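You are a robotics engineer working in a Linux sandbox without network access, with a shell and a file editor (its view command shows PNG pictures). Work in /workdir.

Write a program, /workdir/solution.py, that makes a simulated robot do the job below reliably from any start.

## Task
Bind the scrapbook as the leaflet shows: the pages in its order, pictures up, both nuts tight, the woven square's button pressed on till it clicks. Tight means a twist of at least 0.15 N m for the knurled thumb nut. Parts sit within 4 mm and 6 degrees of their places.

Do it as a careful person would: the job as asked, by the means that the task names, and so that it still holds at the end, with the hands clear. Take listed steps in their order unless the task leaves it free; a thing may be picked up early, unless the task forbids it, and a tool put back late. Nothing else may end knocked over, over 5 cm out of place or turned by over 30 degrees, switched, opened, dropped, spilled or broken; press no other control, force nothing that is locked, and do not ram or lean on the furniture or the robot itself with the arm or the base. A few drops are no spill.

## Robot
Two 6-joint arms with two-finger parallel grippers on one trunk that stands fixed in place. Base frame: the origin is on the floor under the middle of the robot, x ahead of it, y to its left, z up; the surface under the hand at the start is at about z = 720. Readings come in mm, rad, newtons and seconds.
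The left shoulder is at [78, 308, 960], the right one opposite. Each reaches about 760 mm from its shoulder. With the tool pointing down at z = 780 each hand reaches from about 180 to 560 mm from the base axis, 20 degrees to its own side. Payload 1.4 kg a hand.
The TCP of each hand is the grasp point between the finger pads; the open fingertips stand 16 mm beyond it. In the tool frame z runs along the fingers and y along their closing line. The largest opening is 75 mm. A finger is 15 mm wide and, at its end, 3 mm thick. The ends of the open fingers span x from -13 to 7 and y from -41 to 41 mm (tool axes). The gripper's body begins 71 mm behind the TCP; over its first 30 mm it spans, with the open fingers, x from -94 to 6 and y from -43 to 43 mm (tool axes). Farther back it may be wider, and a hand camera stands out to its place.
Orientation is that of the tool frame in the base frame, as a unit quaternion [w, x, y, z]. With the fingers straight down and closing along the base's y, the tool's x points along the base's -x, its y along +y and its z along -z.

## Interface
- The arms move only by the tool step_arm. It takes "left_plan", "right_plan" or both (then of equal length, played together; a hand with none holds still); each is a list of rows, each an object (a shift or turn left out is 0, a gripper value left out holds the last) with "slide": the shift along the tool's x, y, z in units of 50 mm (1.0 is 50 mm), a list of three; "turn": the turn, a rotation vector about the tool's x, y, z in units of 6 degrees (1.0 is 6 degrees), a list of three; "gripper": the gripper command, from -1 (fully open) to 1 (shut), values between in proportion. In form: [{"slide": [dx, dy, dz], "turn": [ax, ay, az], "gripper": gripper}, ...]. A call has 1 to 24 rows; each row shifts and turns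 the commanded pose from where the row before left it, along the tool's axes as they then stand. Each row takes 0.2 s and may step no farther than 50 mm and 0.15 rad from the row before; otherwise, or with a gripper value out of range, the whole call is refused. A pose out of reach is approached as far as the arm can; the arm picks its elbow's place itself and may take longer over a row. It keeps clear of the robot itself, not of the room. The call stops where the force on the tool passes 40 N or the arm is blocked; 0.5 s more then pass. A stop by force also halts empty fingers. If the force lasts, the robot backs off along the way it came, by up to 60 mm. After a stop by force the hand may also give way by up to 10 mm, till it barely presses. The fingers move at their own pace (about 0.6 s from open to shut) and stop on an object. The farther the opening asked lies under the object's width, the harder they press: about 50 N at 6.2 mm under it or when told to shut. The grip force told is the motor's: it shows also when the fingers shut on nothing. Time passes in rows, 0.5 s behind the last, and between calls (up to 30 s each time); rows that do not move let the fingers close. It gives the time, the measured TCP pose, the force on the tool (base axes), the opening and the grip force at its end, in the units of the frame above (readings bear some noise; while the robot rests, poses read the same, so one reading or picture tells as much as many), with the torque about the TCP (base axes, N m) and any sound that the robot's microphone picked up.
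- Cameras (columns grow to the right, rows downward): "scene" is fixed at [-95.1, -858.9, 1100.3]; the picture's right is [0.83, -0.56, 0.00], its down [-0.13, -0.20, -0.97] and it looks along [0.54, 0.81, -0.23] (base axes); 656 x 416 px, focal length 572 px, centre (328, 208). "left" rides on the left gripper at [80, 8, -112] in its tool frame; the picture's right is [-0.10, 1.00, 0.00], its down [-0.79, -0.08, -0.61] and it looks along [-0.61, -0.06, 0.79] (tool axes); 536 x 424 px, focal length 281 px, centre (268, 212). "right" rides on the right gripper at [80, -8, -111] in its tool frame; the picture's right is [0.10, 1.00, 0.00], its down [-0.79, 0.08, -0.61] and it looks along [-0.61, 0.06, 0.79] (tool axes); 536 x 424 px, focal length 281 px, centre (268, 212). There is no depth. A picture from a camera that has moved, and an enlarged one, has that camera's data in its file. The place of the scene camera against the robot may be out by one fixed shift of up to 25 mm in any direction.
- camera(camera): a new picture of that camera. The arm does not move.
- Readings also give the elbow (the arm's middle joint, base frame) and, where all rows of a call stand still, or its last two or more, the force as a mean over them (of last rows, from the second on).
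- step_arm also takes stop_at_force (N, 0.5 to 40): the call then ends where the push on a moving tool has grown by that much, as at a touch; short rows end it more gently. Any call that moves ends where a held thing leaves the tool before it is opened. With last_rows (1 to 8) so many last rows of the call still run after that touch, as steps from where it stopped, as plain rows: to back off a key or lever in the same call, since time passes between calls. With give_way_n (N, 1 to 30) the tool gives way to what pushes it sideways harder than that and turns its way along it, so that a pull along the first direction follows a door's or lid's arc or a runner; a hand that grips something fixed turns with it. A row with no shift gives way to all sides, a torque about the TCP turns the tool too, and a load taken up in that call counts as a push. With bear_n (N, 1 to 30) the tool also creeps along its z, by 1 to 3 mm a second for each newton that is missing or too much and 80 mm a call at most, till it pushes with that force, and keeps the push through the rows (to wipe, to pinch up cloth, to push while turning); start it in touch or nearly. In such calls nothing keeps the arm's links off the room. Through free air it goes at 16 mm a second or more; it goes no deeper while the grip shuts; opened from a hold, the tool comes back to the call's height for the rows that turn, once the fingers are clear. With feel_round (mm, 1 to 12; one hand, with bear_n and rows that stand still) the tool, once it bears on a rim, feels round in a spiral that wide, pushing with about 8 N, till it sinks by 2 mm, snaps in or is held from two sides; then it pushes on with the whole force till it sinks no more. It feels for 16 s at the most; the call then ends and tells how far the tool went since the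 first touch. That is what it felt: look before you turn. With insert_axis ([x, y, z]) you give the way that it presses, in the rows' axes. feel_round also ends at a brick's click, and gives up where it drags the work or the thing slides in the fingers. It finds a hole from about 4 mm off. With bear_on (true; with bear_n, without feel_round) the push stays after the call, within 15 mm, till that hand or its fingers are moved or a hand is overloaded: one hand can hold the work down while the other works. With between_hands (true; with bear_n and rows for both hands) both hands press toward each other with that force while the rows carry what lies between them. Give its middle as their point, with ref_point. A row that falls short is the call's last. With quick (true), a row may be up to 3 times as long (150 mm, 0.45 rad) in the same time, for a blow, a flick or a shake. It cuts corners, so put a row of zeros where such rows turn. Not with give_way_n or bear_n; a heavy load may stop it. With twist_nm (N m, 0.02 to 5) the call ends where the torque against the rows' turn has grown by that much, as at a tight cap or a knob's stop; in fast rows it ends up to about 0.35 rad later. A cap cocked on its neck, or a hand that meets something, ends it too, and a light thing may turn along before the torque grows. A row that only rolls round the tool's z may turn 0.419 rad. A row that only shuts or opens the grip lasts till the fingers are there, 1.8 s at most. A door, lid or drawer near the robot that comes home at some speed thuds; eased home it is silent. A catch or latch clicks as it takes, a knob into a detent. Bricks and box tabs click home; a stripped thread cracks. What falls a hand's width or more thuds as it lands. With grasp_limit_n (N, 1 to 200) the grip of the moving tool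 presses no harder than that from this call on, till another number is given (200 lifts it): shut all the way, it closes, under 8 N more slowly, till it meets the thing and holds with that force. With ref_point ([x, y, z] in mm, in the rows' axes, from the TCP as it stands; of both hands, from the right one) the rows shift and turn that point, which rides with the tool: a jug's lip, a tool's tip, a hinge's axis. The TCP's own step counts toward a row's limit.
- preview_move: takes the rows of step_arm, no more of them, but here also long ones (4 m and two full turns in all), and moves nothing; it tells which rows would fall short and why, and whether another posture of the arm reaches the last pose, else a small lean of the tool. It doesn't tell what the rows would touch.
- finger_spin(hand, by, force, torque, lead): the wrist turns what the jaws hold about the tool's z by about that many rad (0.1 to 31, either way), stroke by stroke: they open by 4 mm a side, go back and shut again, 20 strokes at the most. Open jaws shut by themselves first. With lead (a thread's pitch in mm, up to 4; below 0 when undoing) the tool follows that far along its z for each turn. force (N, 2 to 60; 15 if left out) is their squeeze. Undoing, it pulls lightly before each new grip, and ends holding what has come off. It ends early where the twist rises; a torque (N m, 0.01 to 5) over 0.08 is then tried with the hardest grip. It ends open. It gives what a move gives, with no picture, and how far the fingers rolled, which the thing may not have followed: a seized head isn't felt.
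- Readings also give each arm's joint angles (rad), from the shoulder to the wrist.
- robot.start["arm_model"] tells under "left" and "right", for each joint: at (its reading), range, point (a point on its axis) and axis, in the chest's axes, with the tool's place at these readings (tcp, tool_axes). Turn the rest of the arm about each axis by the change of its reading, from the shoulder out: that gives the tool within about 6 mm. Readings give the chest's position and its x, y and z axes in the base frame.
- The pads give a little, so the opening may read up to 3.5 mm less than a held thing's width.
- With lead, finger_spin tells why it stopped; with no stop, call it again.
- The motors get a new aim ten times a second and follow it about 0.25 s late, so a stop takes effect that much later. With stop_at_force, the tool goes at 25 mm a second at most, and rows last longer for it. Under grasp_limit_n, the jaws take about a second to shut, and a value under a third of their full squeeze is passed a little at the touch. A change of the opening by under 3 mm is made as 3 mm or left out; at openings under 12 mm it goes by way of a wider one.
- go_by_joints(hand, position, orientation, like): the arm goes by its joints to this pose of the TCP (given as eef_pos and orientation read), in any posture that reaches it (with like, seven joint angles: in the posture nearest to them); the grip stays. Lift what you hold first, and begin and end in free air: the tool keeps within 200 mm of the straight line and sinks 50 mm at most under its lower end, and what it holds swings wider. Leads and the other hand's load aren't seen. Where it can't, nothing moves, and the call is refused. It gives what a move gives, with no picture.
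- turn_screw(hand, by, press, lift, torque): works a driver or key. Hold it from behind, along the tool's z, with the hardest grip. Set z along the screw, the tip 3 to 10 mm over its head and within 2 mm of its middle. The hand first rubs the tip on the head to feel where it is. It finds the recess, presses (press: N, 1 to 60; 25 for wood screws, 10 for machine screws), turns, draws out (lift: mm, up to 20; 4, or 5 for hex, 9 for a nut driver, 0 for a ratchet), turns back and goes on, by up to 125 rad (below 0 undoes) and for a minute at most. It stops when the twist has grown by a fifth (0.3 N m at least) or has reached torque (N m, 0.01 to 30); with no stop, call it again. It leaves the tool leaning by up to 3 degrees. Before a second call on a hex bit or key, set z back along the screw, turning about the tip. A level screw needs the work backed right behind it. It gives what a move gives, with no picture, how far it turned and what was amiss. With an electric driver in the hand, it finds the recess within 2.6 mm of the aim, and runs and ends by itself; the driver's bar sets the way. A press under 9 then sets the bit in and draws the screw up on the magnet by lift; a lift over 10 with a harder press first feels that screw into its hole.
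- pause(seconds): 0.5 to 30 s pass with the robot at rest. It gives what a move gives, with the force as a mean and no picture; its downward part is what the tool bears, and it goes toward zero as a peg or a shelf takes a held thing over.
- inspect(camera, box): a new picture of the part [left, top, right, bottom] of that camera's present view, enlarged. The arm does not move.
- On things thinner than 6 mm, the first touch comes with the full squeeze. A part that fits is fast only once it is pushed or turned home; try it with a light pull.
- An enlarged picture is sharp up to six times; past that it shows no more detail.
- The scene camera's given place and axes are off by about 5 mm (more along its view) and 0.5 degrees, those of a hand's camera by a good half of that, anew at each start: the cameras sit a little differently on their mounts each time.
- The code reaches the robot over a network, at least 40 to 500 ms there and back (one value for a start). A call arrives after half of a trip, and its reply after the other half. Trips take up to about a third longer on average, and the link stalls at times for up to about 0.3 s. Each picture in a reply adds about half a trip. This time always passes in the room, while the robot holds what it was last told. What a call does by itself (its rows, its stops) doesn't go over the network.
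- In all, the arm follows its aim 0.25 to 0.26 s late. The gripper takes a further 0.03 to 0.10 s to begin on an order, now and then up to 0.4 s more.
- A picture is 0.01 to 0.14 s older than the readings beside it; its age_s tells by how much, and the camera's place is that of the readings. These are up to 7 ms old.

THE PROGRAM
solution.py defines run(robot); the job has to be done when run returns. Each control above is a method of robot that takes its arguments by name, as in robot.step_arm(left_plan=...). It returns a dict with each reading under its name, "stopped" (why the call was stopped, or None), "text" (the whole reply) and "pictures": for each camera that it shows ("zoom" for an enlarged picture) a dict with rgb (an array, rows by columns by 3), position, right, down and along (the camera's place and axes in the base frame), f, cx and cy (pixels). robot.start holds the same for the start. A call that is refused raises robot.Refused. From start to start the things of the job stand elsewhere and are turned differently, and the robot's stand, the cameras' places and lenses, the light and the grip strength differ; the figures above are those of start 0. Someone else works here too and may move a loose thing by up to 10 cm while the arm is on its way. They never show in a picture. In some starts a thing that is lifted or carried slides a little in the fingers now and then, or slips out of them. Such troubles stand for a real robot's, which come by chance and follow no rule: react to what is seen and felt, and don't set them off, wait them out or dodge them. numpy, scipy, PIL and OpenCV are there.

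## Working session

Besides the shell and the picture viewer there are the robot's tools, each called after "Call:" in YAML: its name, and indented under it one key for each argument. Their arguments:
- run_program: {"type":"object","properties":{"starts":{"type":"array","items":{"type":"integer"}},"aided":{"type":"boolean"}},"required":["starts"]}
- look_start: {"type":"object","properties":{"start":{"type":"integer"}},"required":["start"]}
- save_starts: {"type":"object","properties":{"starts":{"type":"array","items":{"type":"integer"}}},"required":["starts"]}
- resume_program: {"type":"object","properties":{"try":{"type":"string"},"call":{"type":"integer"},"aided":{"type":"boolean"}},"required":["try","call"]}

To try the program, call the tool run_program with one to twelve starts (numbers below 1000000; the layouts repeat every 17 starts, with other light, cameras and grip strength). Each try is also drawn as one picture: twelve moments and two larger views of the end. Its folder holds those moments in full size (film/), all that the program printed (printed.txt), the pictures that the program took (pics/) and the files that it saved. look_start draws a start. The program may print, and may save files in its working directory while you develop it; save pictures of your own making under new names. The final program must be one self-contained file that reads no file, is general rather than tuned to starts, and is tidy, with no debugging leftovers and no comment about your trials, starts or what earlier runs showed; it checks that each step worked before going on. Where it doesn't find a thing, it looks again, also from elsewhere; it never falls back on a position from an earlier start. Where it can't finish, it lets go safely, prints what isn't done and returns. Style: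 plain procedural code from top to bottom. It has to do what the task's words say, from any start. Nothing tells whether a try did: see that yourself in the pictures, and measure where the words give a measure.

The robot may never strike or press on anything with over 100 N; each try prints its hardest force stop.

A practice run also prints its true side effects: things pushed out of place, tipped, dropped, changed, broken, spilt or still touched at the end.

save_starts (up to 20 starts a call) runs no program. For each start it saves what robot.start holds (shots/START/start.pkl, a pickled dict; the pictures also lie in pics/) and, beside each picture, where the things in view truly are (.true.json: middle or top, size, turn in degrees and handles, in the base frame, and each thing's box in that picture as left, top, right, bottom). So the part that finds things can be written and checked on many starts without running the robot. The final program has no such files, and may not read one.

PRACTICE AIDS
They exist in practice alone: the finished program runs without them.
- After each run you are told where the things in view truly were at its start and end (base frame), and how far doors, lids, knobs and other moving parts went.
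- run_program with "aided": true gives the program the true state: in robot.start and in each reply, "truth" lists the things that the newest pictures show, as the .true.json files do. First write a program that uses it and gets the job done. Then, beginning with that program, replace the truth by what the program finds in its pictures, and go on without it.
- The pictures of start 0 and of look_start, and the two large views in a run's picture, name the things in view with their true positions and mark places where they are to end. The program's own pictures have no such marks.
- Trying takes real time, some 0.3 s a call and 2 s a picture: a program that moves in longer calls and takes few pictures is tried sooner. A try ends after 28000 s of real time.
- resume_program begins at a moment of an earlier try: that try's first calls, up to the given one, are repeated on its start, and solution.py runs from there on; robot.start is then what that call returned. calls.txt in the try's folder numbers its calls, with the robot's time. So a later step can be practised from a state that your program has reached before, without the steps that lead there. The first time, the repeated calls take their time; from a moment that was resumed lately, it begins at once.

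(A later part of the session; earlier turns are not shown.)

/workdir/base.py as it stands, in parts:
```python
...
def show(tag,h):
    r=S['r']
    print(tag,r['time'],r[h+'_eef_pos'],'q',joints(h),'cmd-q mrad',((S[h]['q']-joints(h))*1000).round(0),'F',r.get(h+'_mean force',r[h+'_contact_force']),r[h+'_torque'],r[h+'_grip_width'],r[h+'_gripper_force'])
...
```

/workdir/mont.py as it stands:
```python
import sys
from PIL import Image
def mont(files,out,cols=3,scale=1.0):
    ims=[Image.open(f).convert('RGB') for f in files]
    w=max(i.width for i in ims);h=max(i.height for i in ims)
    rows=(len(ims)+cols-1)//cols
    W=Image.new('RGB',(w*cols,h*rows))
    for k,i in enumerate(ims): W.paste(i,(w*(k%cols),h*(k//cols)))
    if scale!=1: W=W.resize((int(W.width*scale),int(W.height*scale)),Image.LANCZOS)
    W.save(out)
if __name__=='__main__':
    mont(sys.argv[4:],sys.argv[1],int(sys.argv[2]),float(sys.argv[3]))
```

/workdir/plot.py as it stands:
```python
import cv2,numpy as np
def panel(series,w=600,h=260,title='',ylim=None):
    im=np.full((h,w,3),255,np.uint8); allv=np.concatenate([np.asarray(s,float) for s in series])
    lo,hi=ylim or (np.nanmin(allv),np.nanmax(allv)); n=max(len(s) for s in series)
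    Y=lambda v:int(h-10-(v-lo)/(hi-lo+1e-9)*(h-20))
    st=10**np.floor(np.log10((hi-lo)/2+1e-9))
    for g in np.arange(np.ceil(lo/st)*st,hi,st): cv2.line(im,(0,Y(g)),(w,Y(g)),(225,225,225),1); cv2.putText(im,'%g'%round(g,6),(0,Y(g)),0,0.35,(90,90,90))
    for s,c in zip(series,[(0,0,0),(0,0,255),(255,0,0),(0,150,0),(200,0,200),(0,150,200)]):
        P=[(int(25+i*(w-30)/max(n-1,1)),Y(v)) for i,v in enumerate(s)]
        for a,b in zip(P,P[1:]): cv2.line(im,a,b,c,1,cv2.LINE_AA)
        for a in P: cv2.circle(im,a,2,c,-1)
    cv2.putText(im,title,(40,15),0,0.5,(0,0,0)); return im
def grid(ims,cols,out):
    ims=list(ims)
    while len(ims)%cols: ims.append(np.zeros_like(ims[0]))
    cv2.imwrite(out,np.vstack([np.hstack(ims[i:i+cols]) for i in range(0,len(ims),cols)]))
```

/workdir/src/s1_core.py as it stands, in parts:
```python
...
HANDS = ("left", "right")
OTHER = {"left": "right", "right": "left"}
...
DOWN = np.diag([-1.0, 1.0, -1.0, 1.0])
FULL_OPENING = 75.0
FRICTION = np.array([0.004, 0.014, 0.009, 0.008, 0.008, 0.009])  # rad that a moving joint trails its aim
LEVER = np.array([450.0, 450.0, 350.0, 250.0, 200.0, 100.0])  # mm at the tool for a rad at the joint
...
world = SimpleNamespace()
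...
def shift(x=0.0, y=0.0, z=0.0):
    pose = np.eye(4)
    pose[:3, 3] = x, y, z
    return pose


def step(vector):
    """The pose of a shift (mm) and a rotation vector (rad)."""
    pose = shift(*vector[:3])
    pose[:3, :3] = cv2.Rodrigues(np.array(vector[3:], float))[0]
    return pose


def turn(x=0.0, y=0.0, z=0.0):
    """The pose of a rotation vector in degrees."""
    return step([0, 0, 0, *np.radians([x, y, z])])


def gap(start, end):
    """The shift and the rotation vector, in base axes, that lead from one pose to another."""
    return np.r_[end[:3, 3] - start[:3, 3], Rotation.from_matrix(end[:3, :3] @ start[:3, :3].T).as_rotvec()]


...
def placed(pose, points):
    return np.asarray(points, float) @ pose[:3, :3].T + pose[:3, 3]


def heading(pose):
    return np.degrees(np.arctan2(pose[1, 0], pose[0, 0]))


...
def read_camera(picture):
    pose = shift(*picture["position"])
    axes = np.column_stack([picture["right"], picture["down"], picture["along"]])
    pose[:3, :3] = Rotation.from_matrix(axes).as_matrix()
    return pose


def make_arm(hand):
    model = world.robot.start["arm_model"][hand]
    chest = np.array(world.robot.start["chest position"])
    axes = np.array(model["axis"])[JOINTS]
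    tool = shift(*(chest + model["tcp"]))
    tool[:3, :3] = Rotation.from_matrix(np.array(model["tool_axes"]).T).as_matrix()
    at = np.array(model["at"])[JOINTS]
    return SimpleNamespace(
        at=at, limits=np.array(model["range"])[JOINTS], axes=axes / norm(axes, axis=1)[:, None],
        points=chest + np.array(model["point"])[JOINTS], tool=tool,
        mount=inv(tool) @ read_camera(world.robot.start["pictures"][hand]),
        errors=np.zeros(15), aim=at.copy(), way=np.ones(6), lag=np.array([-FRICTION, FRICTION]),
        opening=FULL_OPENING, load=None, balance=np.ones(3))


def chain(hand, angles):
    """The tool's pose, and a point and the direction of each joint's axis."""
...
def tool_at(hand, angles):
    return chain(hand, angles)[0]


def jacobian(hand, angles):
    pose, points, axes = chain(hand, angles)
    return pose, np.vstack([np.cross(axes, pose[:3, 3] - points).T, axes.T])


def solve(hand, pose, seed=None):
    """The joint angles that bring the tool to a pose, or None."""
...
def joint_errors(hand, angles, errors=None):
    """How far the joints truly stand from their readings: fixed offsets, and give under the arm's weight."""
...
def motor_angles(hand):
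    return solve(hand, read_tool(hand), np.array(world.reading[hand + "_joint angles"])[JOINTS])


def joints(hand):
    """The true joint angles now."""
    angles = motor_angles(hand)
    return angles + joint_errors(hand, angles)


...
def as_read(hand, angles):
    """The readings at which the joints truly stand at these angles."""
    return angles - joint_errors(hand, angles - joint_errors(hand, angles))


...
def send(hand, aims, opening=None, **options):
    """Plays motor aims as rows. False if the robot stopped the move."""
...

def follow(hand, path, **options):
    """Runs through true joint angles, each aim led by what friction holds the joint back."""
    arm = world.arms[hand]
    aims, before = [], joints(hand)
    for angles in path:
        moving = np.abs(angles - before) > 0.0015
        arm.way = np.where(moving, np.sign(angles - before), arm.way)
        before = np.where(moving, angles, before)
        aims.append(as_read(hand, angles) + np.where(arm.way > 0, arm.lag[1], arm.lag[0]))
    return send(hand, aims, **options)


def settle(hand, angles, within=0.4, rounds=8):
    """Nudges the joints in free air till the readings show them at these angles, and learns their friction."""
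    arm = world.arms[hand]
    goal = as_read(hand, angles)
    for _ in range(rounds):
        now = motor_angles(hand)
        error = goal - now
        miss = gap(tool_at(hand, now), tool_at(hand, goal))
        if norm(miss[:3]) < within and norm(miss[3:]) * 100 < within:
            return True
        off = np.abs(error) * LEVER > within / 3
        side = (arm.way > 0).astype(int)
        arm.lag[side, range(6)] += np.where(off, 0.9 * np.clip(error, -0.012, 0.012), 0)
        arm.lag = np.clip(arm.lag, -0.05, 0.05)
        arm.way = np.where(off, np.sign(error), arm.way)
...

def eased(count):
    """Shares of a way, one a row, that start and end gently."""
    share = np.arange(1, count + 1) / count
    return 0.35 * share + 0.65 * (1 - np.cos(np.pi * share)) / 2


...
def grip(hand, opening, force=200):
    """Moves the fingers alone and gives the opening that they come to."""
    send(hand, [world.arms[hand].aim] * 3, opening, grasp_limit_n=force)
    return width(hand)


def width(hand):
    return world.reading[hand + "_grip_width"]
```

View /tmp/m.png

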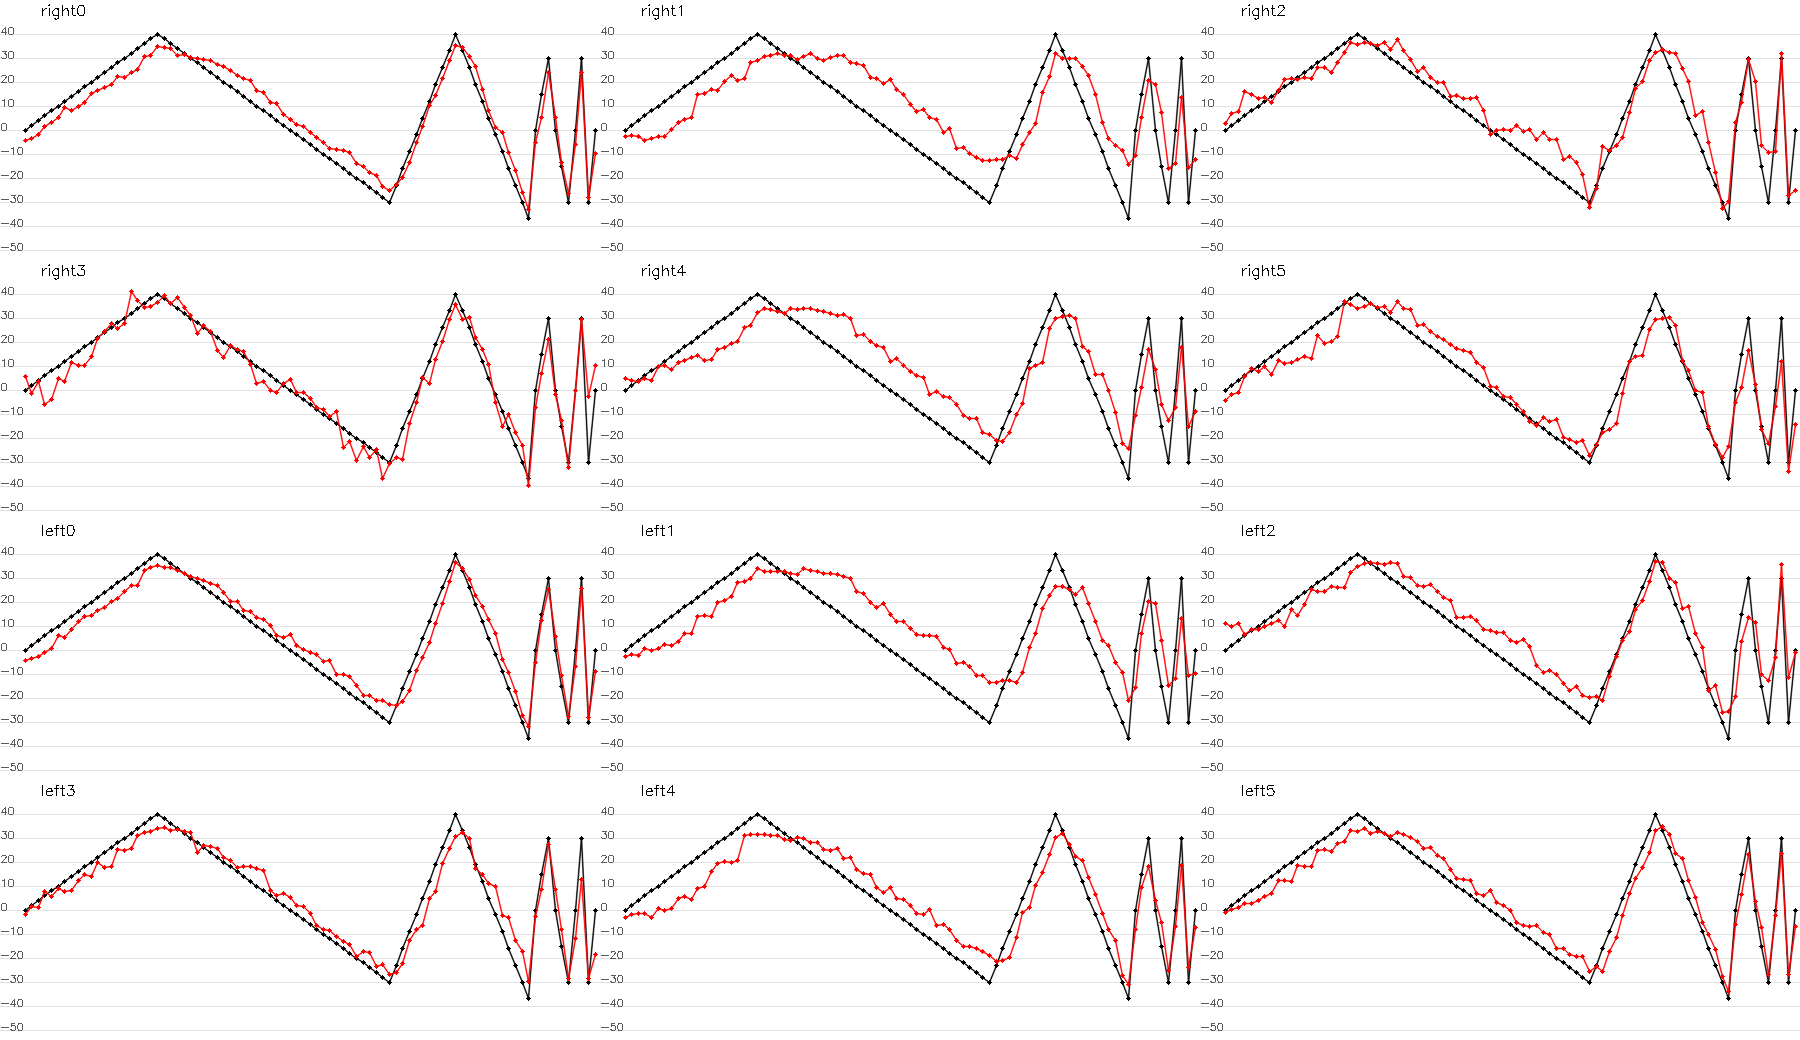

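```bash
cd /workdir && cat > off.py <<'E'
import sys,pickle,numpy as np
from types import SimpleNamespace
def load(files,start=13):
    g={}
    exec(''.join(open('/workdir/src/'+f).read() for f in files),g)
    st=pickle.load(open('/workdir/shots/%d/start.pkl'%start,'rb'))
    w=g['world']; w.robot=SimpleNamespace(start=st); w.reading=st; w.arms={h:g['make_arm'](h) for h in g['HANDS']}
    np.set_printoptions(precision=2,suppress=True,linewidth=200)
    return g
E
python3 - <<'E'
from off import *; from plot import *
globals().update(load(['s1_core.py']))
o=pickle.load(open('runs/013_start13/out.pkl','rb'))
B=shift(445,17,739); FL=turn(z=-90); G=np.eye(4); G[:3,:3]=np.array([[0,-1,0],[0,0,1],[-1,0,0.]]).T; G[:3,3]=100,-7,0
P=[]
for h,T in (('right',B@shift(0,58,130)@turn(x=-29)@FL@G),('left',B@shift(0,58,130)@turn(y=-25)@DOWN)):
    L=o[h]; q0=solve(h,T); Jm=jacobian(h,q0)[1]
    lag=L[:,1:7]-L[:,:1]
    segs=[slice(6,21),slice(34,56)]
    res=np.vstack([lag[s]-lag[s].mean(0) for s in segs]); print(h,[lag[s].mean(0) for s in segs]); print('joint sd',res.std(0))
    X=res@Jm.T/1000*[1,1,1,1e3,1e3,1e3]; print('tool sd',X.std(0),'autocorr',[round(np.corrcoef(X[1:,i],X[:-1,i])[0,1],2) for i in range(6)])
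    P+= [panel(X[:,:3].T,title=h+' mm'),panel(X[:,3:].T,title=h+' mrad')]
    print('raw-ik',(L[:,7:]-L[:,1:7]).std(0))
grid(P,2,'/tmp/m.png')
E
```

```text
right [array([ -6.23, -11.63,  -2.2 ,  -1.98,  -9.01,  -7.21]), array([ 5.92, 16.84,  7.87, -1.78, 13.58,  4.25])]
joint sd [1.39 2.14 4.26 4.32 2.65 3.41]
tool sd [0.97 0.56 1.11 2.29 3.57 2.01] autocorr [np.float64(0.67), np.float64(0.49), np.float64(0.43), np.float64(0.28), np.float64(0.16), np.float64(0.38)]
raw-ik [0.6  1.01 1.68 2.43 1.08 1.59]
left [array([ -5.28,  -9.46,  -5.16,  -4.75, -11.06,  -5.94]), array([ 4.94, 16.04,  8.98,  4.05,  8.41,  5.43])]
joint sd [1.3  1.88 2.4  1.81 2.29 1.62]
tool sd [0.59 0.5  0.89 2.49 2.15 1.79] autocorr [np.float64(0.29), np.float64(0.19), np.float64(0.34), np.float64(0.4), np.float64(-0.19), np.float64(-0.1)]
raw-ik [0.69 0.94 1.54 1.48 1.15 1.08]
```

View /tmp/m.png

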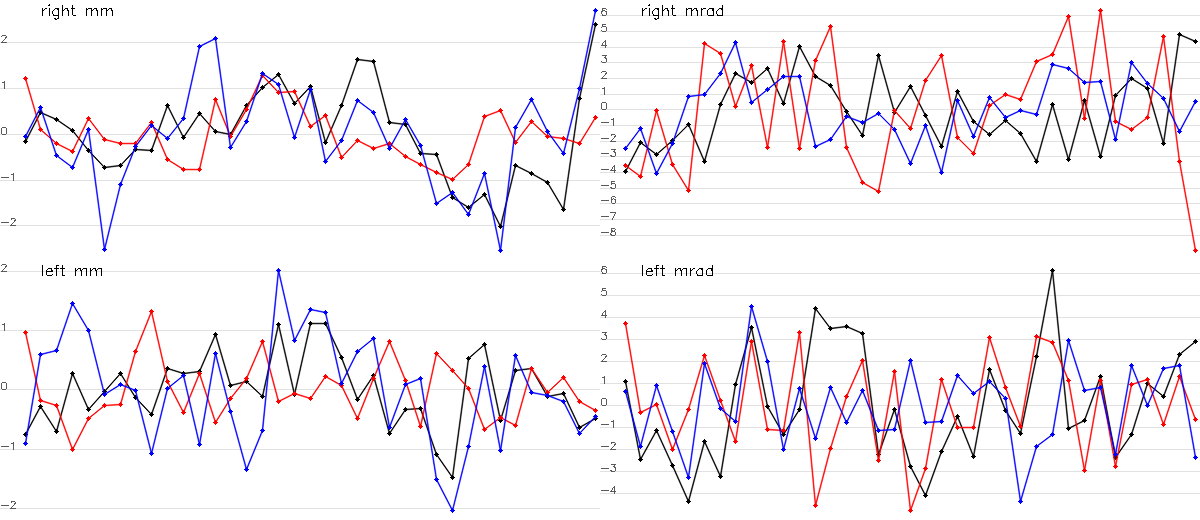

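```bash
cd /workdir
python3 - <<'E'
s=open('src/s1_core.py').read()
a=s.index('def follow('); b=s.index('def eased(')
s=s[:a]+'''def follow(hand, path, **options):
    """Runs through true joint angles. A moving joint's aim leads it by what friction holds it back."""
    arm = world.arms[hand]
    aims, before, arm.way = [], joints(hand), np.zeros(6)
    for angles in path:
        moving = np.abs(angles - before) * LEVER > 0.25
        arm.way = np.where(moving, np.sign(angles - before), arm.way)
        before = np.where(moving, angles, before)
        aims.append(as_read(hand, before) + arm.sag + arm.way * arm.friction)
    return send(hand, aims, **options)


def settle(hand, angles, within, rounds=5):
    """Nudges the joints in free air till the tool is within so many mm of their pose, and learns their friction."""
    arm = world.arms[hand]
    for left in range(rounds, -1, -1):
        now = joints(hand)
        error = np.clip(angles - now, -0.01, 0.01) * np.abs(arm.way)
        arm.friction = np.clip(arm.friction + 0.15 * arm.way * error, 0.4 * FRICTION, 2.5 * FRICTION)
        arm.sag = np.clip(arm.sag + 0.25 * error, -0.025, 0.025)
        miss = gap(tool_at(hand, now), tool_at(hand, angles))
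        if max(norm(miss[:3]), 100 * norm(miss[3:])) < within or not left or not follow(hand, [angles]):
            return


'''+s[b:]
s=s.replace("way=np.ones(6), lag=np.array([-FRICTION, FRICTION]),","way=np.zeros(6), sag=np.zeros(6), friction=FRICTION.copy(),")
s=s.replace("FRICTION = np.array([0.004, 0.014, 0.009, 0.008, 0.008, 0.009])","FRICTION = np.array([0.005, 0.014, 0.007, 0.005, 0.009, 0.007])")
open('src/s1_core.py','w').write(s)
E
cat > src/s2_plan.py <<'E'
# ---------------------------------------------------------------- keeping clear

FINGER = np.array([(x, radius, z, radius) for z, radius, places in (
    (14.3, 1.7, (-1.3, 2, 5.3)), (10, 2.3, (-5, 0, 4.7)), (3, 3, (-11, -4, 4)), (-8, 4.5, (-21, -9, 2)),
    (-24, 7, (-35, -17, 0)), (-42, 10, (-51, -27, -3)), (-60, 11, (-68, -46, -25, -4))) for x in places])
PALM = np.array([(x, y, -84, 18) for x in (-84, -58, -32, -6) for y in (-32, 0, 32)]
                + [(-44, 0, z, 33) for z in (-112, -140, -166)] + [(15, 0, -125, 12), (45, 0, -125, 12)])


def hand_spheres(hand, opening):
    """Spheres (x, y, z, radius) that stand for the gripper and its camera, in the tool frame."""
    finger = FINGER + [0, opening / 2, 0, 0]
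    camera = [*placed(world.arms[hand].mount, [0, 0, -12]), 22]
    return np.vstack([finger, finger * [1, -1, 1, 1], PALM, camera])


def arm_spheres(hand, angles, opening=None, load=None):
    """Spheres that stand for an arm and for the points `load` that it carries."""
    pose, points, _ = chain(hand, angles)
    spheres = hand_spheres(hand, world.arms[hand].opening if opening is None else opening)
    if load is not None:
        spheres = np.vstack([spheres, np.c_[load, np.zeros(len(load))]])
    spheres[:, :3] = placed(pose, spheres[:, :3])
    wrist = placed(pose, [-44, 0, -166])
    motor = np.c_[wrist + np.outer([0.6, 1.2], points[4] - wrist), [34, 34]]
    links = np.vstack([np.linspace(points[3], points[2], 7), np.linspace(points[2], points[1], 5)[1:]])
    return np.vstack([spheres, motor, np.c_[links, np.r_[40, np.full(10, 46)]]])


def put_box(name, pose, low, high):
    """Notes an obstacle that spans low to high in the frame `pose`."""
    low, high = np.array(low, float), np.array(high, float)
    world.boxes[name] = (pose @ shift(*(low + high) / 2), (high - low) / 2)


def box_distances(points, skip=()):
    """How far each point lies from the nearest obstacle."""
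    boxes = [box for name, box in world.boxes.items() if name not in skip]
    poses, halves = np.array([box[0] for box in boxes]), np.array([box[1] for box in boxes])
    beyond = np.abs((points[None] - poses[:, None, :3, 3]) @ poses[:, :3, :3]) - halves[:, None]
    return (norm(np.maximum(beyond, 0), axis=2) + np.minimum(beyond.max(2), 0)).min(0)


def room(spheres, skip=()):
    return (box_distances(spheres[:, :3], skip) - spheres[:, 3]).min()


def apart(spheres, others):
    """How much farther two arms are apart than they need to be."""
    return (norm(spheres[:, None, :3] - others[None, :, :3], axis=2) - spheres[:, 3:] - others[:, 3]).min() - 18


def spheres_now(hand):
    return arm_spheres(hand, joints(hand), load=world.arms[hand].load)


def ease(hand, angles):
    """1 for a posture well inside the joints' limits and the arm's reach, below 0 for one that won't do."""
    limits, read = world.arms[hand].limits, as_read(hand, angles)
    margin = min((read - limits[:, 0]).min(), (limits[:, 1] - read).min())
    return min(1.0, (margin - 0.05) / 0.15, (read[2] - 0.42) / 0.7)


def parked(hand):
    side = 1 if hand == "left" else -1
    return solve(hand, shift(270, 400 * side, 990) @ turn(z=25 * side) @ turn(y=-10) @ DOWN)


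def legs(hand, stops, pace):
    """Rows of joint angles through the stops, about `pace` mm apart."""
    path = []
    for start, end in zip(stops, stops[1:]):
        size = gap(tool_at(hand, start), tool_at(hand, end))
        length = max(norm(size[:3]), 280 * norm(size[3:]), 0.6 * (np.abs(end - start) * LEVER).max())
        path += [start + (end - start) * share for share in eased(int(length / pace) + 1)]
    return path


def route(hand, goal):
    """Stops on a clear way to these joint angles, and by how much it lacks room."""
    arm, start, others = world.arms[hand], joints(hand), spheres_now(OTHER[hand])

    def clear(angles):
        spheres = arm_spheres(hand, angles, load=arm.load)
        return min(room(spheres), apart(spheres, others) + 15)

    def raised(angles, rise, draw):
        change = np.array([0, -rise - draw, 1.6 * draw, rise - 0.6 * draw, 0, 0])
        return np.clip(angles + change, arm.limits[:, 0] + 0.1, arm.limits[:, 1] - 0.1)

    ends = [(tool_at(hand, angles), clear(angles) - 1) for angles in (start, goal)]
    lifts = [(0.12, 0), (0.25, 0), (0.1, 0.25), (0.4, 0), (0.3, 0.3), (0.2, 0.55)]
    ways = [[start, goal]]
    for lift in lifts:
        up, down = raised(start, *lift), raised(goal, *lift)
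        ways += [[start, up, goal], [start, down, goal], [start, up, down, goal]]
    ways += [[start, raised(start, *lift), parked(hand), raised(goal, *lift), goal] for lift in lifts]
    best = None
    for stops in ways:
        lack = 0
        for angles in legs(hand, stops, 18):
            here = tool_at(hand, angles)
            need = min([world.margin] + [free + 0.2 * norm(gap(end, here)[:3]) for end, free in ends])
            lack = max(lack, need - clear(angles))
            if best and lack > best[1]:
                break
        if not best or lack < best[1]:
            best = stops, lack
        if lack <= 0:
            break
    return best


def travel(hand, goal, opening=None, within=None):
    """Takes an arm to these joint angles on a clear way; the other arm makes room if it has to."""
    arm = world.arms[hand]
    make_room(hand, [goal])
    if opening is not None and opening < arm.opening:
        grip(hand, opening)
    stops, lack = route(hand, goal)
    if lack > 0 and norm(joints(OTHER[hand]) - parked(OTHER[hand])) > 0.2:
        park(OTHER[hand])
        stops, lack = route(hand, goal)
    if lack > world.margin / 2 or not follow(hand, legs(hand, stops, 36 if arm.load is None else 22)):
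        return False
    if opening is not None and opening > arm.opening:
        grip(hand, opening)
    if within:
        settle(hand, goal, within)
    return True


def park(hand):
    stops, _ = route(hand, parked(hand))
    return follow(hand, legs(hand, stops, 36 if world.arms[hand].load is None else 22))


def make_room(hand, postures):
    """Parks the other arm if it stands in the way of any of these postures."""
    others = spheres_now(OTHER[hand])
    if any(apart(arm_spheres(hand, angles, load=world.arms[hand].load), others) < 0 for angles in postures):
        park(OTHER[hand])


def viewpoints(hand, target, distances, row=90):
    """Postures from which a hand's camera has the target above its fingertips, each with the camera's place."""
    arm = world.arms[hand]
    ray = np.array([0, (row - 212) / 281, 1])
    toward = target - arm.points[0]
    azimuth = np.degrees(np.arctan2(toward[1], toward[0]))
    for yaw, pitch, lean, distance in product((0, -40, 40, -80, 80), (-12, 8, 28), (0, -22, 22, -42, 42), distances):
        pose = turn(z=azimuth) @ turn(x=lean) @ turn(y=-pitch) @ turn(z=yaw) @ DOWN
        pose[:3, 3] = target - placed(pose @ arm.mount, distance * ray / norm(ray))
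        angles = solve(hand, pose)
        if angles is not None and ease(hand, angles) > 0.3:
            if room(arm_spheres(hand, angles, FULL_OPENING)) > world.margin:
                yield angles, placed(pose @ arm.mount, [0, 0, 0])


E
cat > src/s3_vision.py <<'E'
# ---------------------------------------------------------------- pictures

# hue and its tolerance in degrees, and the least saturation
COLOURS = {"teal": (180, 22, 0.35), "wood": (34, 12, 0.25), "brass": (43, 12, 0.55), "pink": (330, 22, 0.2),
           "red": (356, 13, 0.5), "orange": (21, 11, 0.6), "yellow": (50, 12, 0.5), "green": (130, 28, 0.35),
           "purple": (272, 25, 0.3)}


def likeness(rgb, colour):
    """From 0 to 1: how well white-balanced pixels fit a colour of the kit."""
    hue, saturation, value = np.moveaxis(cv2.cvtColor(np.float32(rgb), cv2.COLOR_RGB2HSV), -1, 0)
    lit = np.clip((value - 12) / 15, 0, 1)
    if colour == "grey":
        return lit * np.clip((0.24 - saturation) / 0.1, 0, 1)
    middle, tolerance, least = COLOURS[colour]
    off = np.abs((hue - middle + 180) % 360 - 180)
    return lit * np.clip(3 - 2.5 * off / tolerance, 0, 1) * np.clip(0.5 + (saturation - least) / 0.12, 0, 1)


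def white_balance(rgb):
    """Gains that make the room's greys grey."""
    pixels, gains = rgb[::4, ::4].reshape(-1, 3).astype(float), np.ones(3)
    pixels = pixels[(pixels.min(1) > 40) & (pixels.max(1) < 235)]
    for spread in (0.35, 0.2, 0.12):
        even = pixels * gains
        greys = pixels[np.ptp(even, axis=1) < spread * even.max(1)]
        if len(greys) > 100:
            gains = 1 / np.median(greys / greys.mean(1, keepdims=True), axis=0)
    return gains


def true_camera(hand, read, errors=None):
    """The true pose of a hand's camera at these joint readings."""
    arm = world.arms[hand]
    errors = arm.errors if errors is None else errors
    return tool_at(hand, read + joint_errors(hand, read, errors)) @ arm.mount @ step(errors[9:])


def take(hand, around=None):
    """A picture of a hand's camera: all that it sees, or enlarged to the points `around`."""
    arm, angles = world.arms[hand], motor_angles(hand)
    if around is None:
        shot = world.robot.camera(camera=hand)["pictures"][hand]
        arm.balance = white_balance(shot["rgb"])
    else:
        whole = world.robot.start["pictures"][hand]
        size = np.array(whole["rgb"].shape[1::-1])
        lens = SimpleNamespace(pose=true_camera(hand, angles), f=whole["f"], centre=[whole["cx"], whole["cy"]])
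        pixels = project(lens, around)
        span = size * np.clip((np.ptp(pixels, axis=0) / size).max(), 1 / 5, 1)
        corner = np.clip((pixels.min(0) + pixels.max(0) - span) / 2, 0, size - span)
        box = [int(edge) for edge in (*corner, *(corner + span))]
        shot = world.robot.inspect(camera=hand, box=box)["pictures"]["zoom"]
    read = solve(hand, read_camera(shot) @ inv(arm.mount), angles)
    picture = SimpleNamespace(hand=hand, read=read, pose=true_camera(hand, read), f=shot["f"],
                              centre=[shot["cx"], shot["cy"]], rgb=np.float32(shot["rgb"] * arm.balance))
    picture.open = unhidden(picture)
    return picture


def project(picture, points):
    local = (points - picture.pose[:3, 3]) @ picture.pose[:3, :3]
    return picture.f * local[..., :2] / np.maximum(local[..., 2:], 1) + picture.centre


def on_plane(picture, pixels, height):
    """The points at this height that pixels show."""
    rays = np.c_[(pixels - np.array(picture.centre)) / picture.f, np.ones(len(pixels))] @ picture.pose[:3, :3].T
    return picture.pose[:3, 3] + rays * (height - picture.pose[2, 3]) / np.minimum(rays[:, 2:], -0.05)


def pixels_at(image, places):
    """An image's values at a table of places; nought outside it."""
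    places = np.float32(np.clip(places - 0.5, -9, 9999))
    return cv2.remap(image, places[..., 0], places[..., 1], cv2.INTER_LINEAR)


def unhidden(picture):
    """1 where the robot doesn't hide the view."""
    mask = np.ones(picture.rgb.shape[:2], np.float32)
    for hand in HANDS:
        spheres = arm_spheres(hand, joints(hand), width(hand))
        fingers = spheres[:2 * len(FINGER)].reshape(2, -1, 4)
        for group in [*fingers, *spheres[2 * len(FINGER):, None]]:
            depth = (group[:, :3] - picture.pose[:3, 3]) @ picture.pose[:3, 2]
            if (depth > group[:, 3] + 15).all():
                ring = circle(1, 10) @ picture.pose[:3, :2].T
                rim = project(picture, group[:, None, :3] + group[:, None, 3:] * ring).reshape(-1, 2)
                cv2.fillConvexPoly(mask, cv2.convexHull(np.int32(np.clip(rim, -3e4, 3e4))), 0)
    return mask


# ---------------------------------------------------------------- shapes and their fit to pictures

def circle(radius, count):
    angles = (np.arange(count) + 0.5) * 2 * np.pi / count
    return radius * np.c_[np.cos(angles), np.sin(angles)]


def edge(colour, points, normals, top, bottom):
    """Points along the rim of a flat part between two heights, with the directions that lead out of the part."""
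    count = len(points)
    return SimpleNamespace(colour=colour, points=np.c_[points, np.full(count, top)],
                           normals=np.c_[normals, np.zeros(count)], depth=top - bottom)


def oblong(colour, size, top, bottom, middle=(0, 0), corner=2.0, spacing=3.0):
    points, normals = [], []
    for axis, side in product((0, 1), (-1, 1)):
        reach = size[1 - axis] / 2 - corner
        for along in np.linspace(-reach, reach, int(2 * reach / spacing) + 2):
            points.append(np.roll([side * size[axis] / 2, along], axis) + middle)
            normals.append(np.roll([side, 0], axis))
    return edge(colour, points, normals, top, bottom)


def disc(colour, diameter, top, bottom, middle=(0, 0), count=48):
    """The rim of a disc or, with a diameter below nought, of a hole."""
    return edge(colour, circle(diameter / 2, count) + middle, circle(1, count), top, bottom)


def trace(part, pose, picture, reach):
    """Looks for a part's outline up to `reach` mm beside its place.

    Gives, for each point of it that may be seen: the point, the way across the outline, how far along that way
    the picture shows the outline, and how clearly.
    """
    points, normals, up = placed(pose, part.points), part.normals @ pose[:3, :3].T, pose[:3, 2]
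    rays = points - picture.pose[:3, 3]
    across = np.cross(rays, np.cross(up, normals))
    across *= np.sign((across * normals).sum(1, keepdims=True) + 1e-9) / norm(across, axis=1, keepdims=True)
    points = points - np.outer(across @ up < 0, up) * part.depth
    pixel = np.median(rays @ picture.pose[:3, 2]) / picture.f
    half = int(reach / pixel) + 6
    places = project(picture, points[:, None] + across[:, None] * (np.arange(-half, half + 1) * pixel)[:, None])
    profile = cv2.blur(pixels_at(picture.rgb, places), (2, 1), anchor=(0, 0))[:, :-1]
    seen = pixels_at(picture.open, places)[:, :-1] > 0.9
    like = cv2.blur(likeness(profile, part.colour), (3, 1))
    slope = norm(np.diff(profile, axis=1), axis=2) / (profile[:, 1:].max(2) + profile[:, :-1].max(2) + 40)
    clear = slope[:, 3:-3] * like[:, 1:-6] * (1 - 0.85 * like[:, 6:-1]) * seen[:, 1:-6] * seen[:, 6:-1]
    offsets = np.arange(4 - half, half - 3) * pixel
    best = (clear * np.exp(-0.5 * (offsets / (reach + 2 * pixel)) ** 2)).argmax(1)
    rows = np.arange(len(best))
    near = slope[rows[:, None], best[:, None] + 3 + np.arange(-2, 3)] ** 2 + 1e-12
    found = offsets[best] + pixel * (near @ np.arange(-2, 3)) / near.sum(1)
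    keep = seen[:, half - 3] & seen[:, half + 2]
    return points[keep], across[keep], found[keep], np.clip(clear[rows, best] / 0.03, 0, 1)[keep]


def fit(shape, pose, pictures, spread, reach):
    """Fits a shape's pose to its outline in the pictures.

    `spread` tells how far the pose may be off in each of its own six directions (mm, degrees). Gives the pose and
    the share of the outline that bears it out.
    """
    weights = 1 / np.r_[spread[:3], np.radians(spread[3:])] ** 2
    guess = pose
    for reach in np.geomspace(reach, 0.8, 5):
        traces = [trace(part, pose, picture, reach) for part in shape for picture in pictures]
        points, across, found, clear = (np.concatenate(column) for column in zip(*traces))
        slopes = np.c_[across @ pose[:3, :3], np.cross(points - pose[:3, 3], across) @ pose[:3, :3]]
        away, change = gap(np.eye(4), inv(guess) @ pose), np.zeros(6)
        for scale in np.geomspace(reach, reach / 4, 5):
            trust = 4 * clear / (1 + ((found - slopes @ change) / scale) ** 2) ** 2
            change = np.linalg.solve(slopes.T * trust @ slopes + np.diag(weights),
                                     slopes.T * trust @ found - weights * away)
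        pose = pose @ step(change)
    return pose, ((clear > 0.3) & (np.abs(found - slopes @ change) < 0.6)).sum() / (len(found) + 15)


E
cat > src/s4_calib.py <<'E'
# ---------------------------------------------------------------- the book and the arms' errors

TABLE = 720.0
BACK_COVER = [oblong("teal", (96, 133), 0, -3, corner=16)]
BOOK_HEIGHT = 19.0


def sight_book(picture):
    """Where a picture shows the bare back cover, or None."""
    mask = np.uint8(likeness(cv2.blur(picture.rgb, (3, 3)), "teal") > 0.5)
    best = None
    for contour in cv2.findContours(mask, cv2.RETR_EXTERNAL, cv2.CHAIN_APPROX_NONE)[0]:
        if cv2.contourArea(contour) < 1200:
            continue
        points = np.float32(on_plane(picture, contour[:, 0] + 0.5, TABLE + BOOK_HEIGHT)[:, :2])
        middle, size, yaw = cv2.minAreaRect(points)
        if size[0] > size[1]:
            size, yaw = size[::-1], yaw + 90
        inside = cv2.drawContours(np.zeros_like(mask), [contour], 0, 1, -1) > 0
        if np.abs(np.log(np.divide(size, (96, 133)))).max() > 0.3 or mask[inside].mean() < 0.93:
            continue
        pose = shift(*middle, TABLE + BOOK_HEIGHT) @ turn(z=(yaw + 90) % 180 - 90)
        pose, _ = fit(BACK_COVER, pose, [picture], (30, 30, 30, 6, 6, 6), 14)
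        pose, share = fit(BACK_COVER, pose, [picture], (30, 30, 30, 6, 6, 6), 3)
        if share > 0.6 and (not best or share > best[1]):
            best = pose, share
    return best and best[0]


def note_furniture():
    """Notes what stands round the jig."""
    foot = world.book @ shift(z=-BOOK_HEIGHT)
    put_box("jig", foot, (-56, -75, 0), (56, 75, 22))
    put_box("posts", world.book, (-31, 55, 0), (31, 61, 38))
    put_box("rack", foot, (-120, -283, 0), (128, -167, 25))
    put_box("pages", foot, (-105, -275, 0), (115, -175, 150))
    put_box("leaflet", foot @ shift(151, -5) @ turn(y=26), (-3, -215, 0), (60, 215, 300))
    put_box("other kit", foot, (-200, -700, 0), (400, -345, 140))


def calibrate(sightings):
    """Finds the arms' errors and the book's pose that agree with all sightings of the back cover."""
    spread = np.r_[np.full(6, 0.04), np.full(3, 0.004), np.full(3, 2.5), np.full(3, 0.006)]

    def unpack(values):
        book = shift(*values[30:32], TABLE + BOOK_HEIGHT + values[32]) @ turn(z=values[33])
        return dict(left=values[:15] * spread, right=values[15:30] * spread), book

    def misses(values):
        errors, book = unpack(values)
        gaps = [gap(book, true_camera(hand, read, errors[hand]) @ seen) for hand, read, seen in sightings]
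        return np.r_[(gaps / np.array([0.8, 0.8, 0.8, 0.005, 0.005, 0.004])).ravel(), values[:30], values[32] / 2]

    first = np.r_[world.arms["left"].errors / spread, world.arms["right"].errors / spread,
                  world.book[:2, 3], 0, heading(world.book)]
    result = least_squares(misses, first, loss="soft_l1", f_scale=2, xtol=1e-4, ftol=1e-4)
    errors, world.book = unpack(result.x)
    for hand in HANDS:
        world.arms[hand].errors = errors[hand]
    note_furniture()
    return result.fun[:6 * len(sightings)].reshape(-1, 6)


def find_book():
    """Looks over the table from high up till a hand's camera shows the back cover."""
    for x, y in ((400, 60), (400, -120), (500, 60), (500, -120), (330, 250), (330, -300)):
        hand = "left" if y > 0 else "right"
        base = world.arms[hand].points[0]
        azimuth = np.degrees(np.arctan2(y - base[1], x - base[0]))
        pose = shift(x, y, TABLE) @ turn(z=azimuth) @ shift(-70, 0, 320) @ turn(y=-4) @ DOWN
        angles = solve(hand, pose)
        if angles is not None and travel(hand, angles, FULL_OPENING):
            book = sight_book(take(hand))
            if book is not None:
                world.book = shift(*book[:2, 3], TABLE + BOOK_HEIGHT) @ turn(z=heading(book))
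                note_furniture()
                return True
    return False


def learn_arms():
    """Looks at the back cover in many postures of each arm, to learn how far the arms' readings are off."""
    sightings, pictures = [], []
    for hand in HANDS:
        park(OTHER[hand])
        tried, count = [], 0
        for margin, distances, wanted in ((55, (300,), 2), (25, (230, 290), 9)):
            world.margin = margin
            views = [angles for angles, eye in viewpoints(hand, world.book[:3, 3], distances)
                     if eye[2] - world.book[2, 3] > 0.68 * norm(eye - world.book[:3, 3])]
            while views and count < wanted:
                views.sort(key=lambda angles: min([norm(angles - other) for other in tried] or [-norm(angles[4:] - [1.57, 0])]))
                tried.append(views.pop())
                if not travel(hand, tried[-1], FULL_OPENING):
                    continue
                picture = take(hand)
                book = sight_book(picture)
                pictures.append(picture)
                if book is None:
                    continue
                close = take(hand, placed(book, 1.15 * BACK_COVER[0].points))
                book, share = fit(BACK_COVER, book, [close], (5, 5, 5, 2, 2, 2), 2.5)
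                if share > 0.6:
                    sightings.append((hand, close.read, inv(close.pose) @ book))
                    count += 1
                    misses = calibrate(sightings)
        if count < 5:
            return None
    world.margin = 14
    world.sightings, world.misses = sightings, misses
    return pictures


def begin(robot):
    world.robot, world.reading, world.boxes, world.margin = robot, robot.start, {}, 30
    world.arms = {hand: make_arm(hand) for hand in HANDS}
    put_box("table", np.eye(4), (150, -900, 600), (1000, 900, TABLE))
    put_box("platform", np.eye(4), (-60, -400, 780), (182, 400, 862))
    put_box("pages", np.eye(4), (200, -700, TABLE), (800, 100, 870))


E
cat > src/dev.py <<'E'
# ---- development hooks (not part of the final program)
import pickle, os, time as _time
np.set_printoptions(precision=2, suppress=True, linewidth=200)
DEV = SimpleNamespace(calls=0, pics=0, keep=True)
_take = take
def take(hand, around=None):
    p = _take(hand, around); DEV.pics += 1; p.n = DEV.pics
    if DEV.keep:
        cv2.imwrite('p%03d.png' % p.n, np.uint8(np.clip(p.rgb, 0, 255))[..., ::-1])
        pickle.dump(dict({k: v for k, v in vars(p).items() if k not in ('rgb', 'open')}, open=np.packbits(p.open > .5), shape=p.open.shape,
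                         reading={k: v for k, v in world.reading.items() if k not in ('pictures', 'text', 'arm_model')}, truth=DEV.truth), open('p%03d.pkl' % p.n, 'wb'))
    return p
class Counted:
    def __init__(s, r): s._r = r; s.start = r.start; s.Refused = r.Refused; DEV.truth = r.start.get('truth')
    def __getattr__(s, k):
        f = getattr(s._r, k)
        def g(**kw):
            DEV.calls += 1; o = f(**kw)
            if 'truth' in o and k in ('camera', 'inspect'): DEV.truth = o['truth']
            return o
        return g
def checkpoint(name):
    d = {k: v for k, v in vars(world).items() if k != 'robot'}
    pickle.dump((d, world.robot.start, DEV.calls, DEV.pics), open('ck_%s.pkl' % name, 'wb'))
    print('checkpoint', name, 'call', DEV.calls, 'pic', DEV.pics, 't %.0f' % world.reading['time'])
def restore(robot, path):
    d, start, DEV.calls, DEV.pics = pickle.load(open(path, 'rb'))
    vars(world).update(d); world.robot = Counted(robot); world.robot.start = start
E
cat > src/t_cal.py <<'E'
def run(robot):
    t=_time.process_time()
    begin(Counted(robot))
    print('book',find_book(),world.book[:3,3],heading(world.book))
    pics=learn_arms()
    print(world.book[:3,3],heading(world.book),'rms',np.sqrt((world.misses**2).mean(0)),len(world.sightings),'cpu %.0f'%(_time.process_time()-t))
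    for h in HANDS:
        e=world.arms[h].errors; print(h,np.degrees(e[:6]),e[6:9]*1e3,e[9:12],np.degrees(e[12:]))
    checkpoint('cal')
E
cat > mk.sh <<'E'
#!/bin/bash
cd /workdir; cat src/s[0-9]_*.py src/dev.py src/$1 > solution.py; python3 -m py_compile solution.py
E
chmod +x mk.sh; ./mk.sh t_cal.py
python3 - <<'E'
from off import *
import time
g=load(['s1_core.py','s2_plan.py','s3_vision.py','s4_calib.py']); globals().update(g)
from mont import mont
ims=[]
for s in (1,3,5,13):
    st=pickle.load(open('shots/%d/start.pkl'%s,'rb'))
    rb=SimpleNamespace(start=st,camera=lambda camera:st); begin(rb)
    p=take('left'); b=sight_book(p); print(s,None if b is None else (b[:3,3],heading(b)),world.arms['left'].balance)
    im=np.uint8(np.clip(p.rgb,0,255)); im[p.open<.5,0]//=2; im[p.open<.5,2]=120
    ims.append(im[...,::-1])
cv2.imwrite('/tmp/m.png',np.vstack([np.hstack(ims[:2]),np.hstack(ims[2:])]))
world.book=shift(445,17,739); note_furniture(); world.margin=25
for h in HANDS:
    t=time.time(); v=list(viewpoints(h,world.book[:3,3],(230,290))); print(len(v),time.time()-t,parked(h))
    t=time.time(); r=route(h,v[3][0]); print(len(r[0]),r[1],time.time()-t)
E
```

```text
1 (array([338.1 , -94.63, 747.53]), np.float64(3.7518330464132474)) [0.96 0.98 1.07]
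3 (array([387.17,  67.41, 735.53]), np.float64(-2.077203571357613)) [0.9  1.   1.12]
5 (array([466.92,  61.12, 745.48]), np.float64(0.987917366001942)) [0.93 1.   1.08]
13 (array([447.92,   5.41, 740.38]), np.float64(-2.805959613850212)) [0.97 0.99 1.04]
71 0.4204881191253662 [-0.45 -0.14  1.9   1.21  1.57 -0.01]
2 0 0.014707088470458984
45 0.4606924057006836 [-0.44 -0.14  1.9   1.21  1.57 -0.01]
3 0 0.05797457695007324
```

View /tmp/m.png

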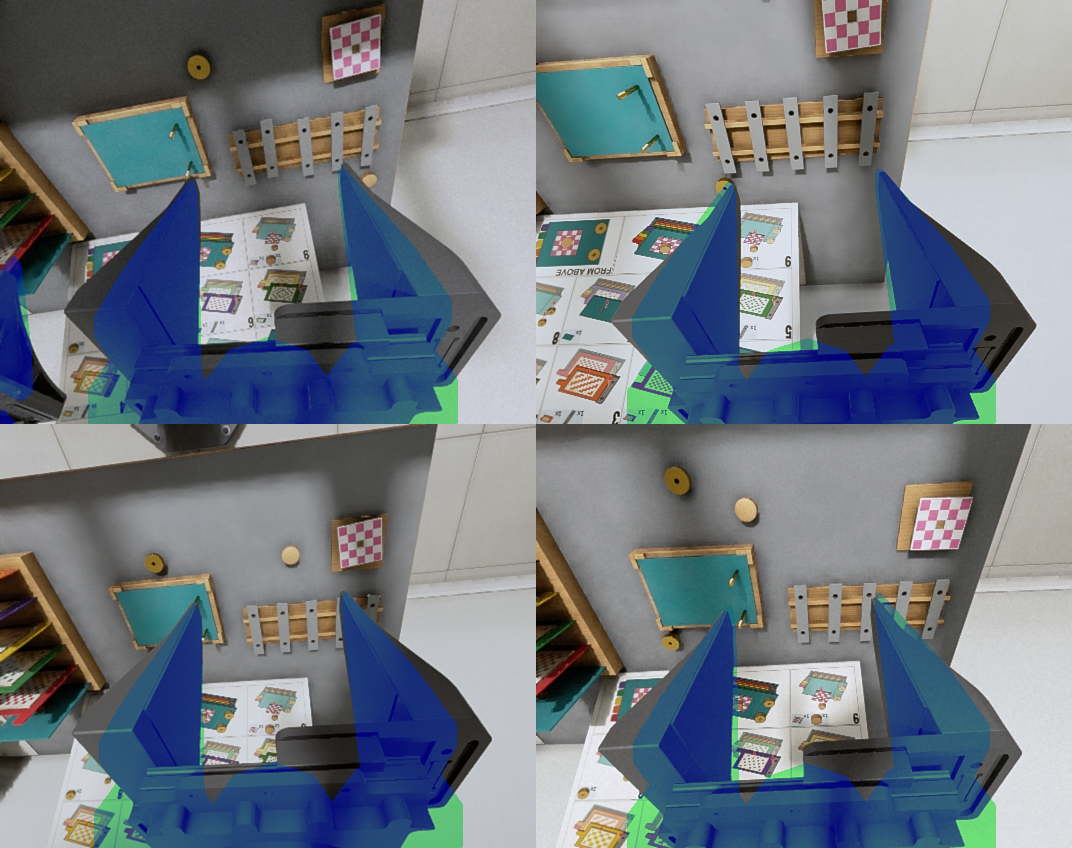

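```bash
cd /workdir && sed -i 's/(-24, 7, (-35, -17, 0)), (-42, 10, (-51, -27, -3)), (-60, 11, (-68, -46, -25, -4)))/(-24, 7.5, (-35, -17, 0)), (-42, 11, (-51, -27, -4)), (-62, 14, (-68, -46, -26, -6)))/' src/s2_plan.py && ./mk.sh t_cal.py
```

```text
(no output)
```

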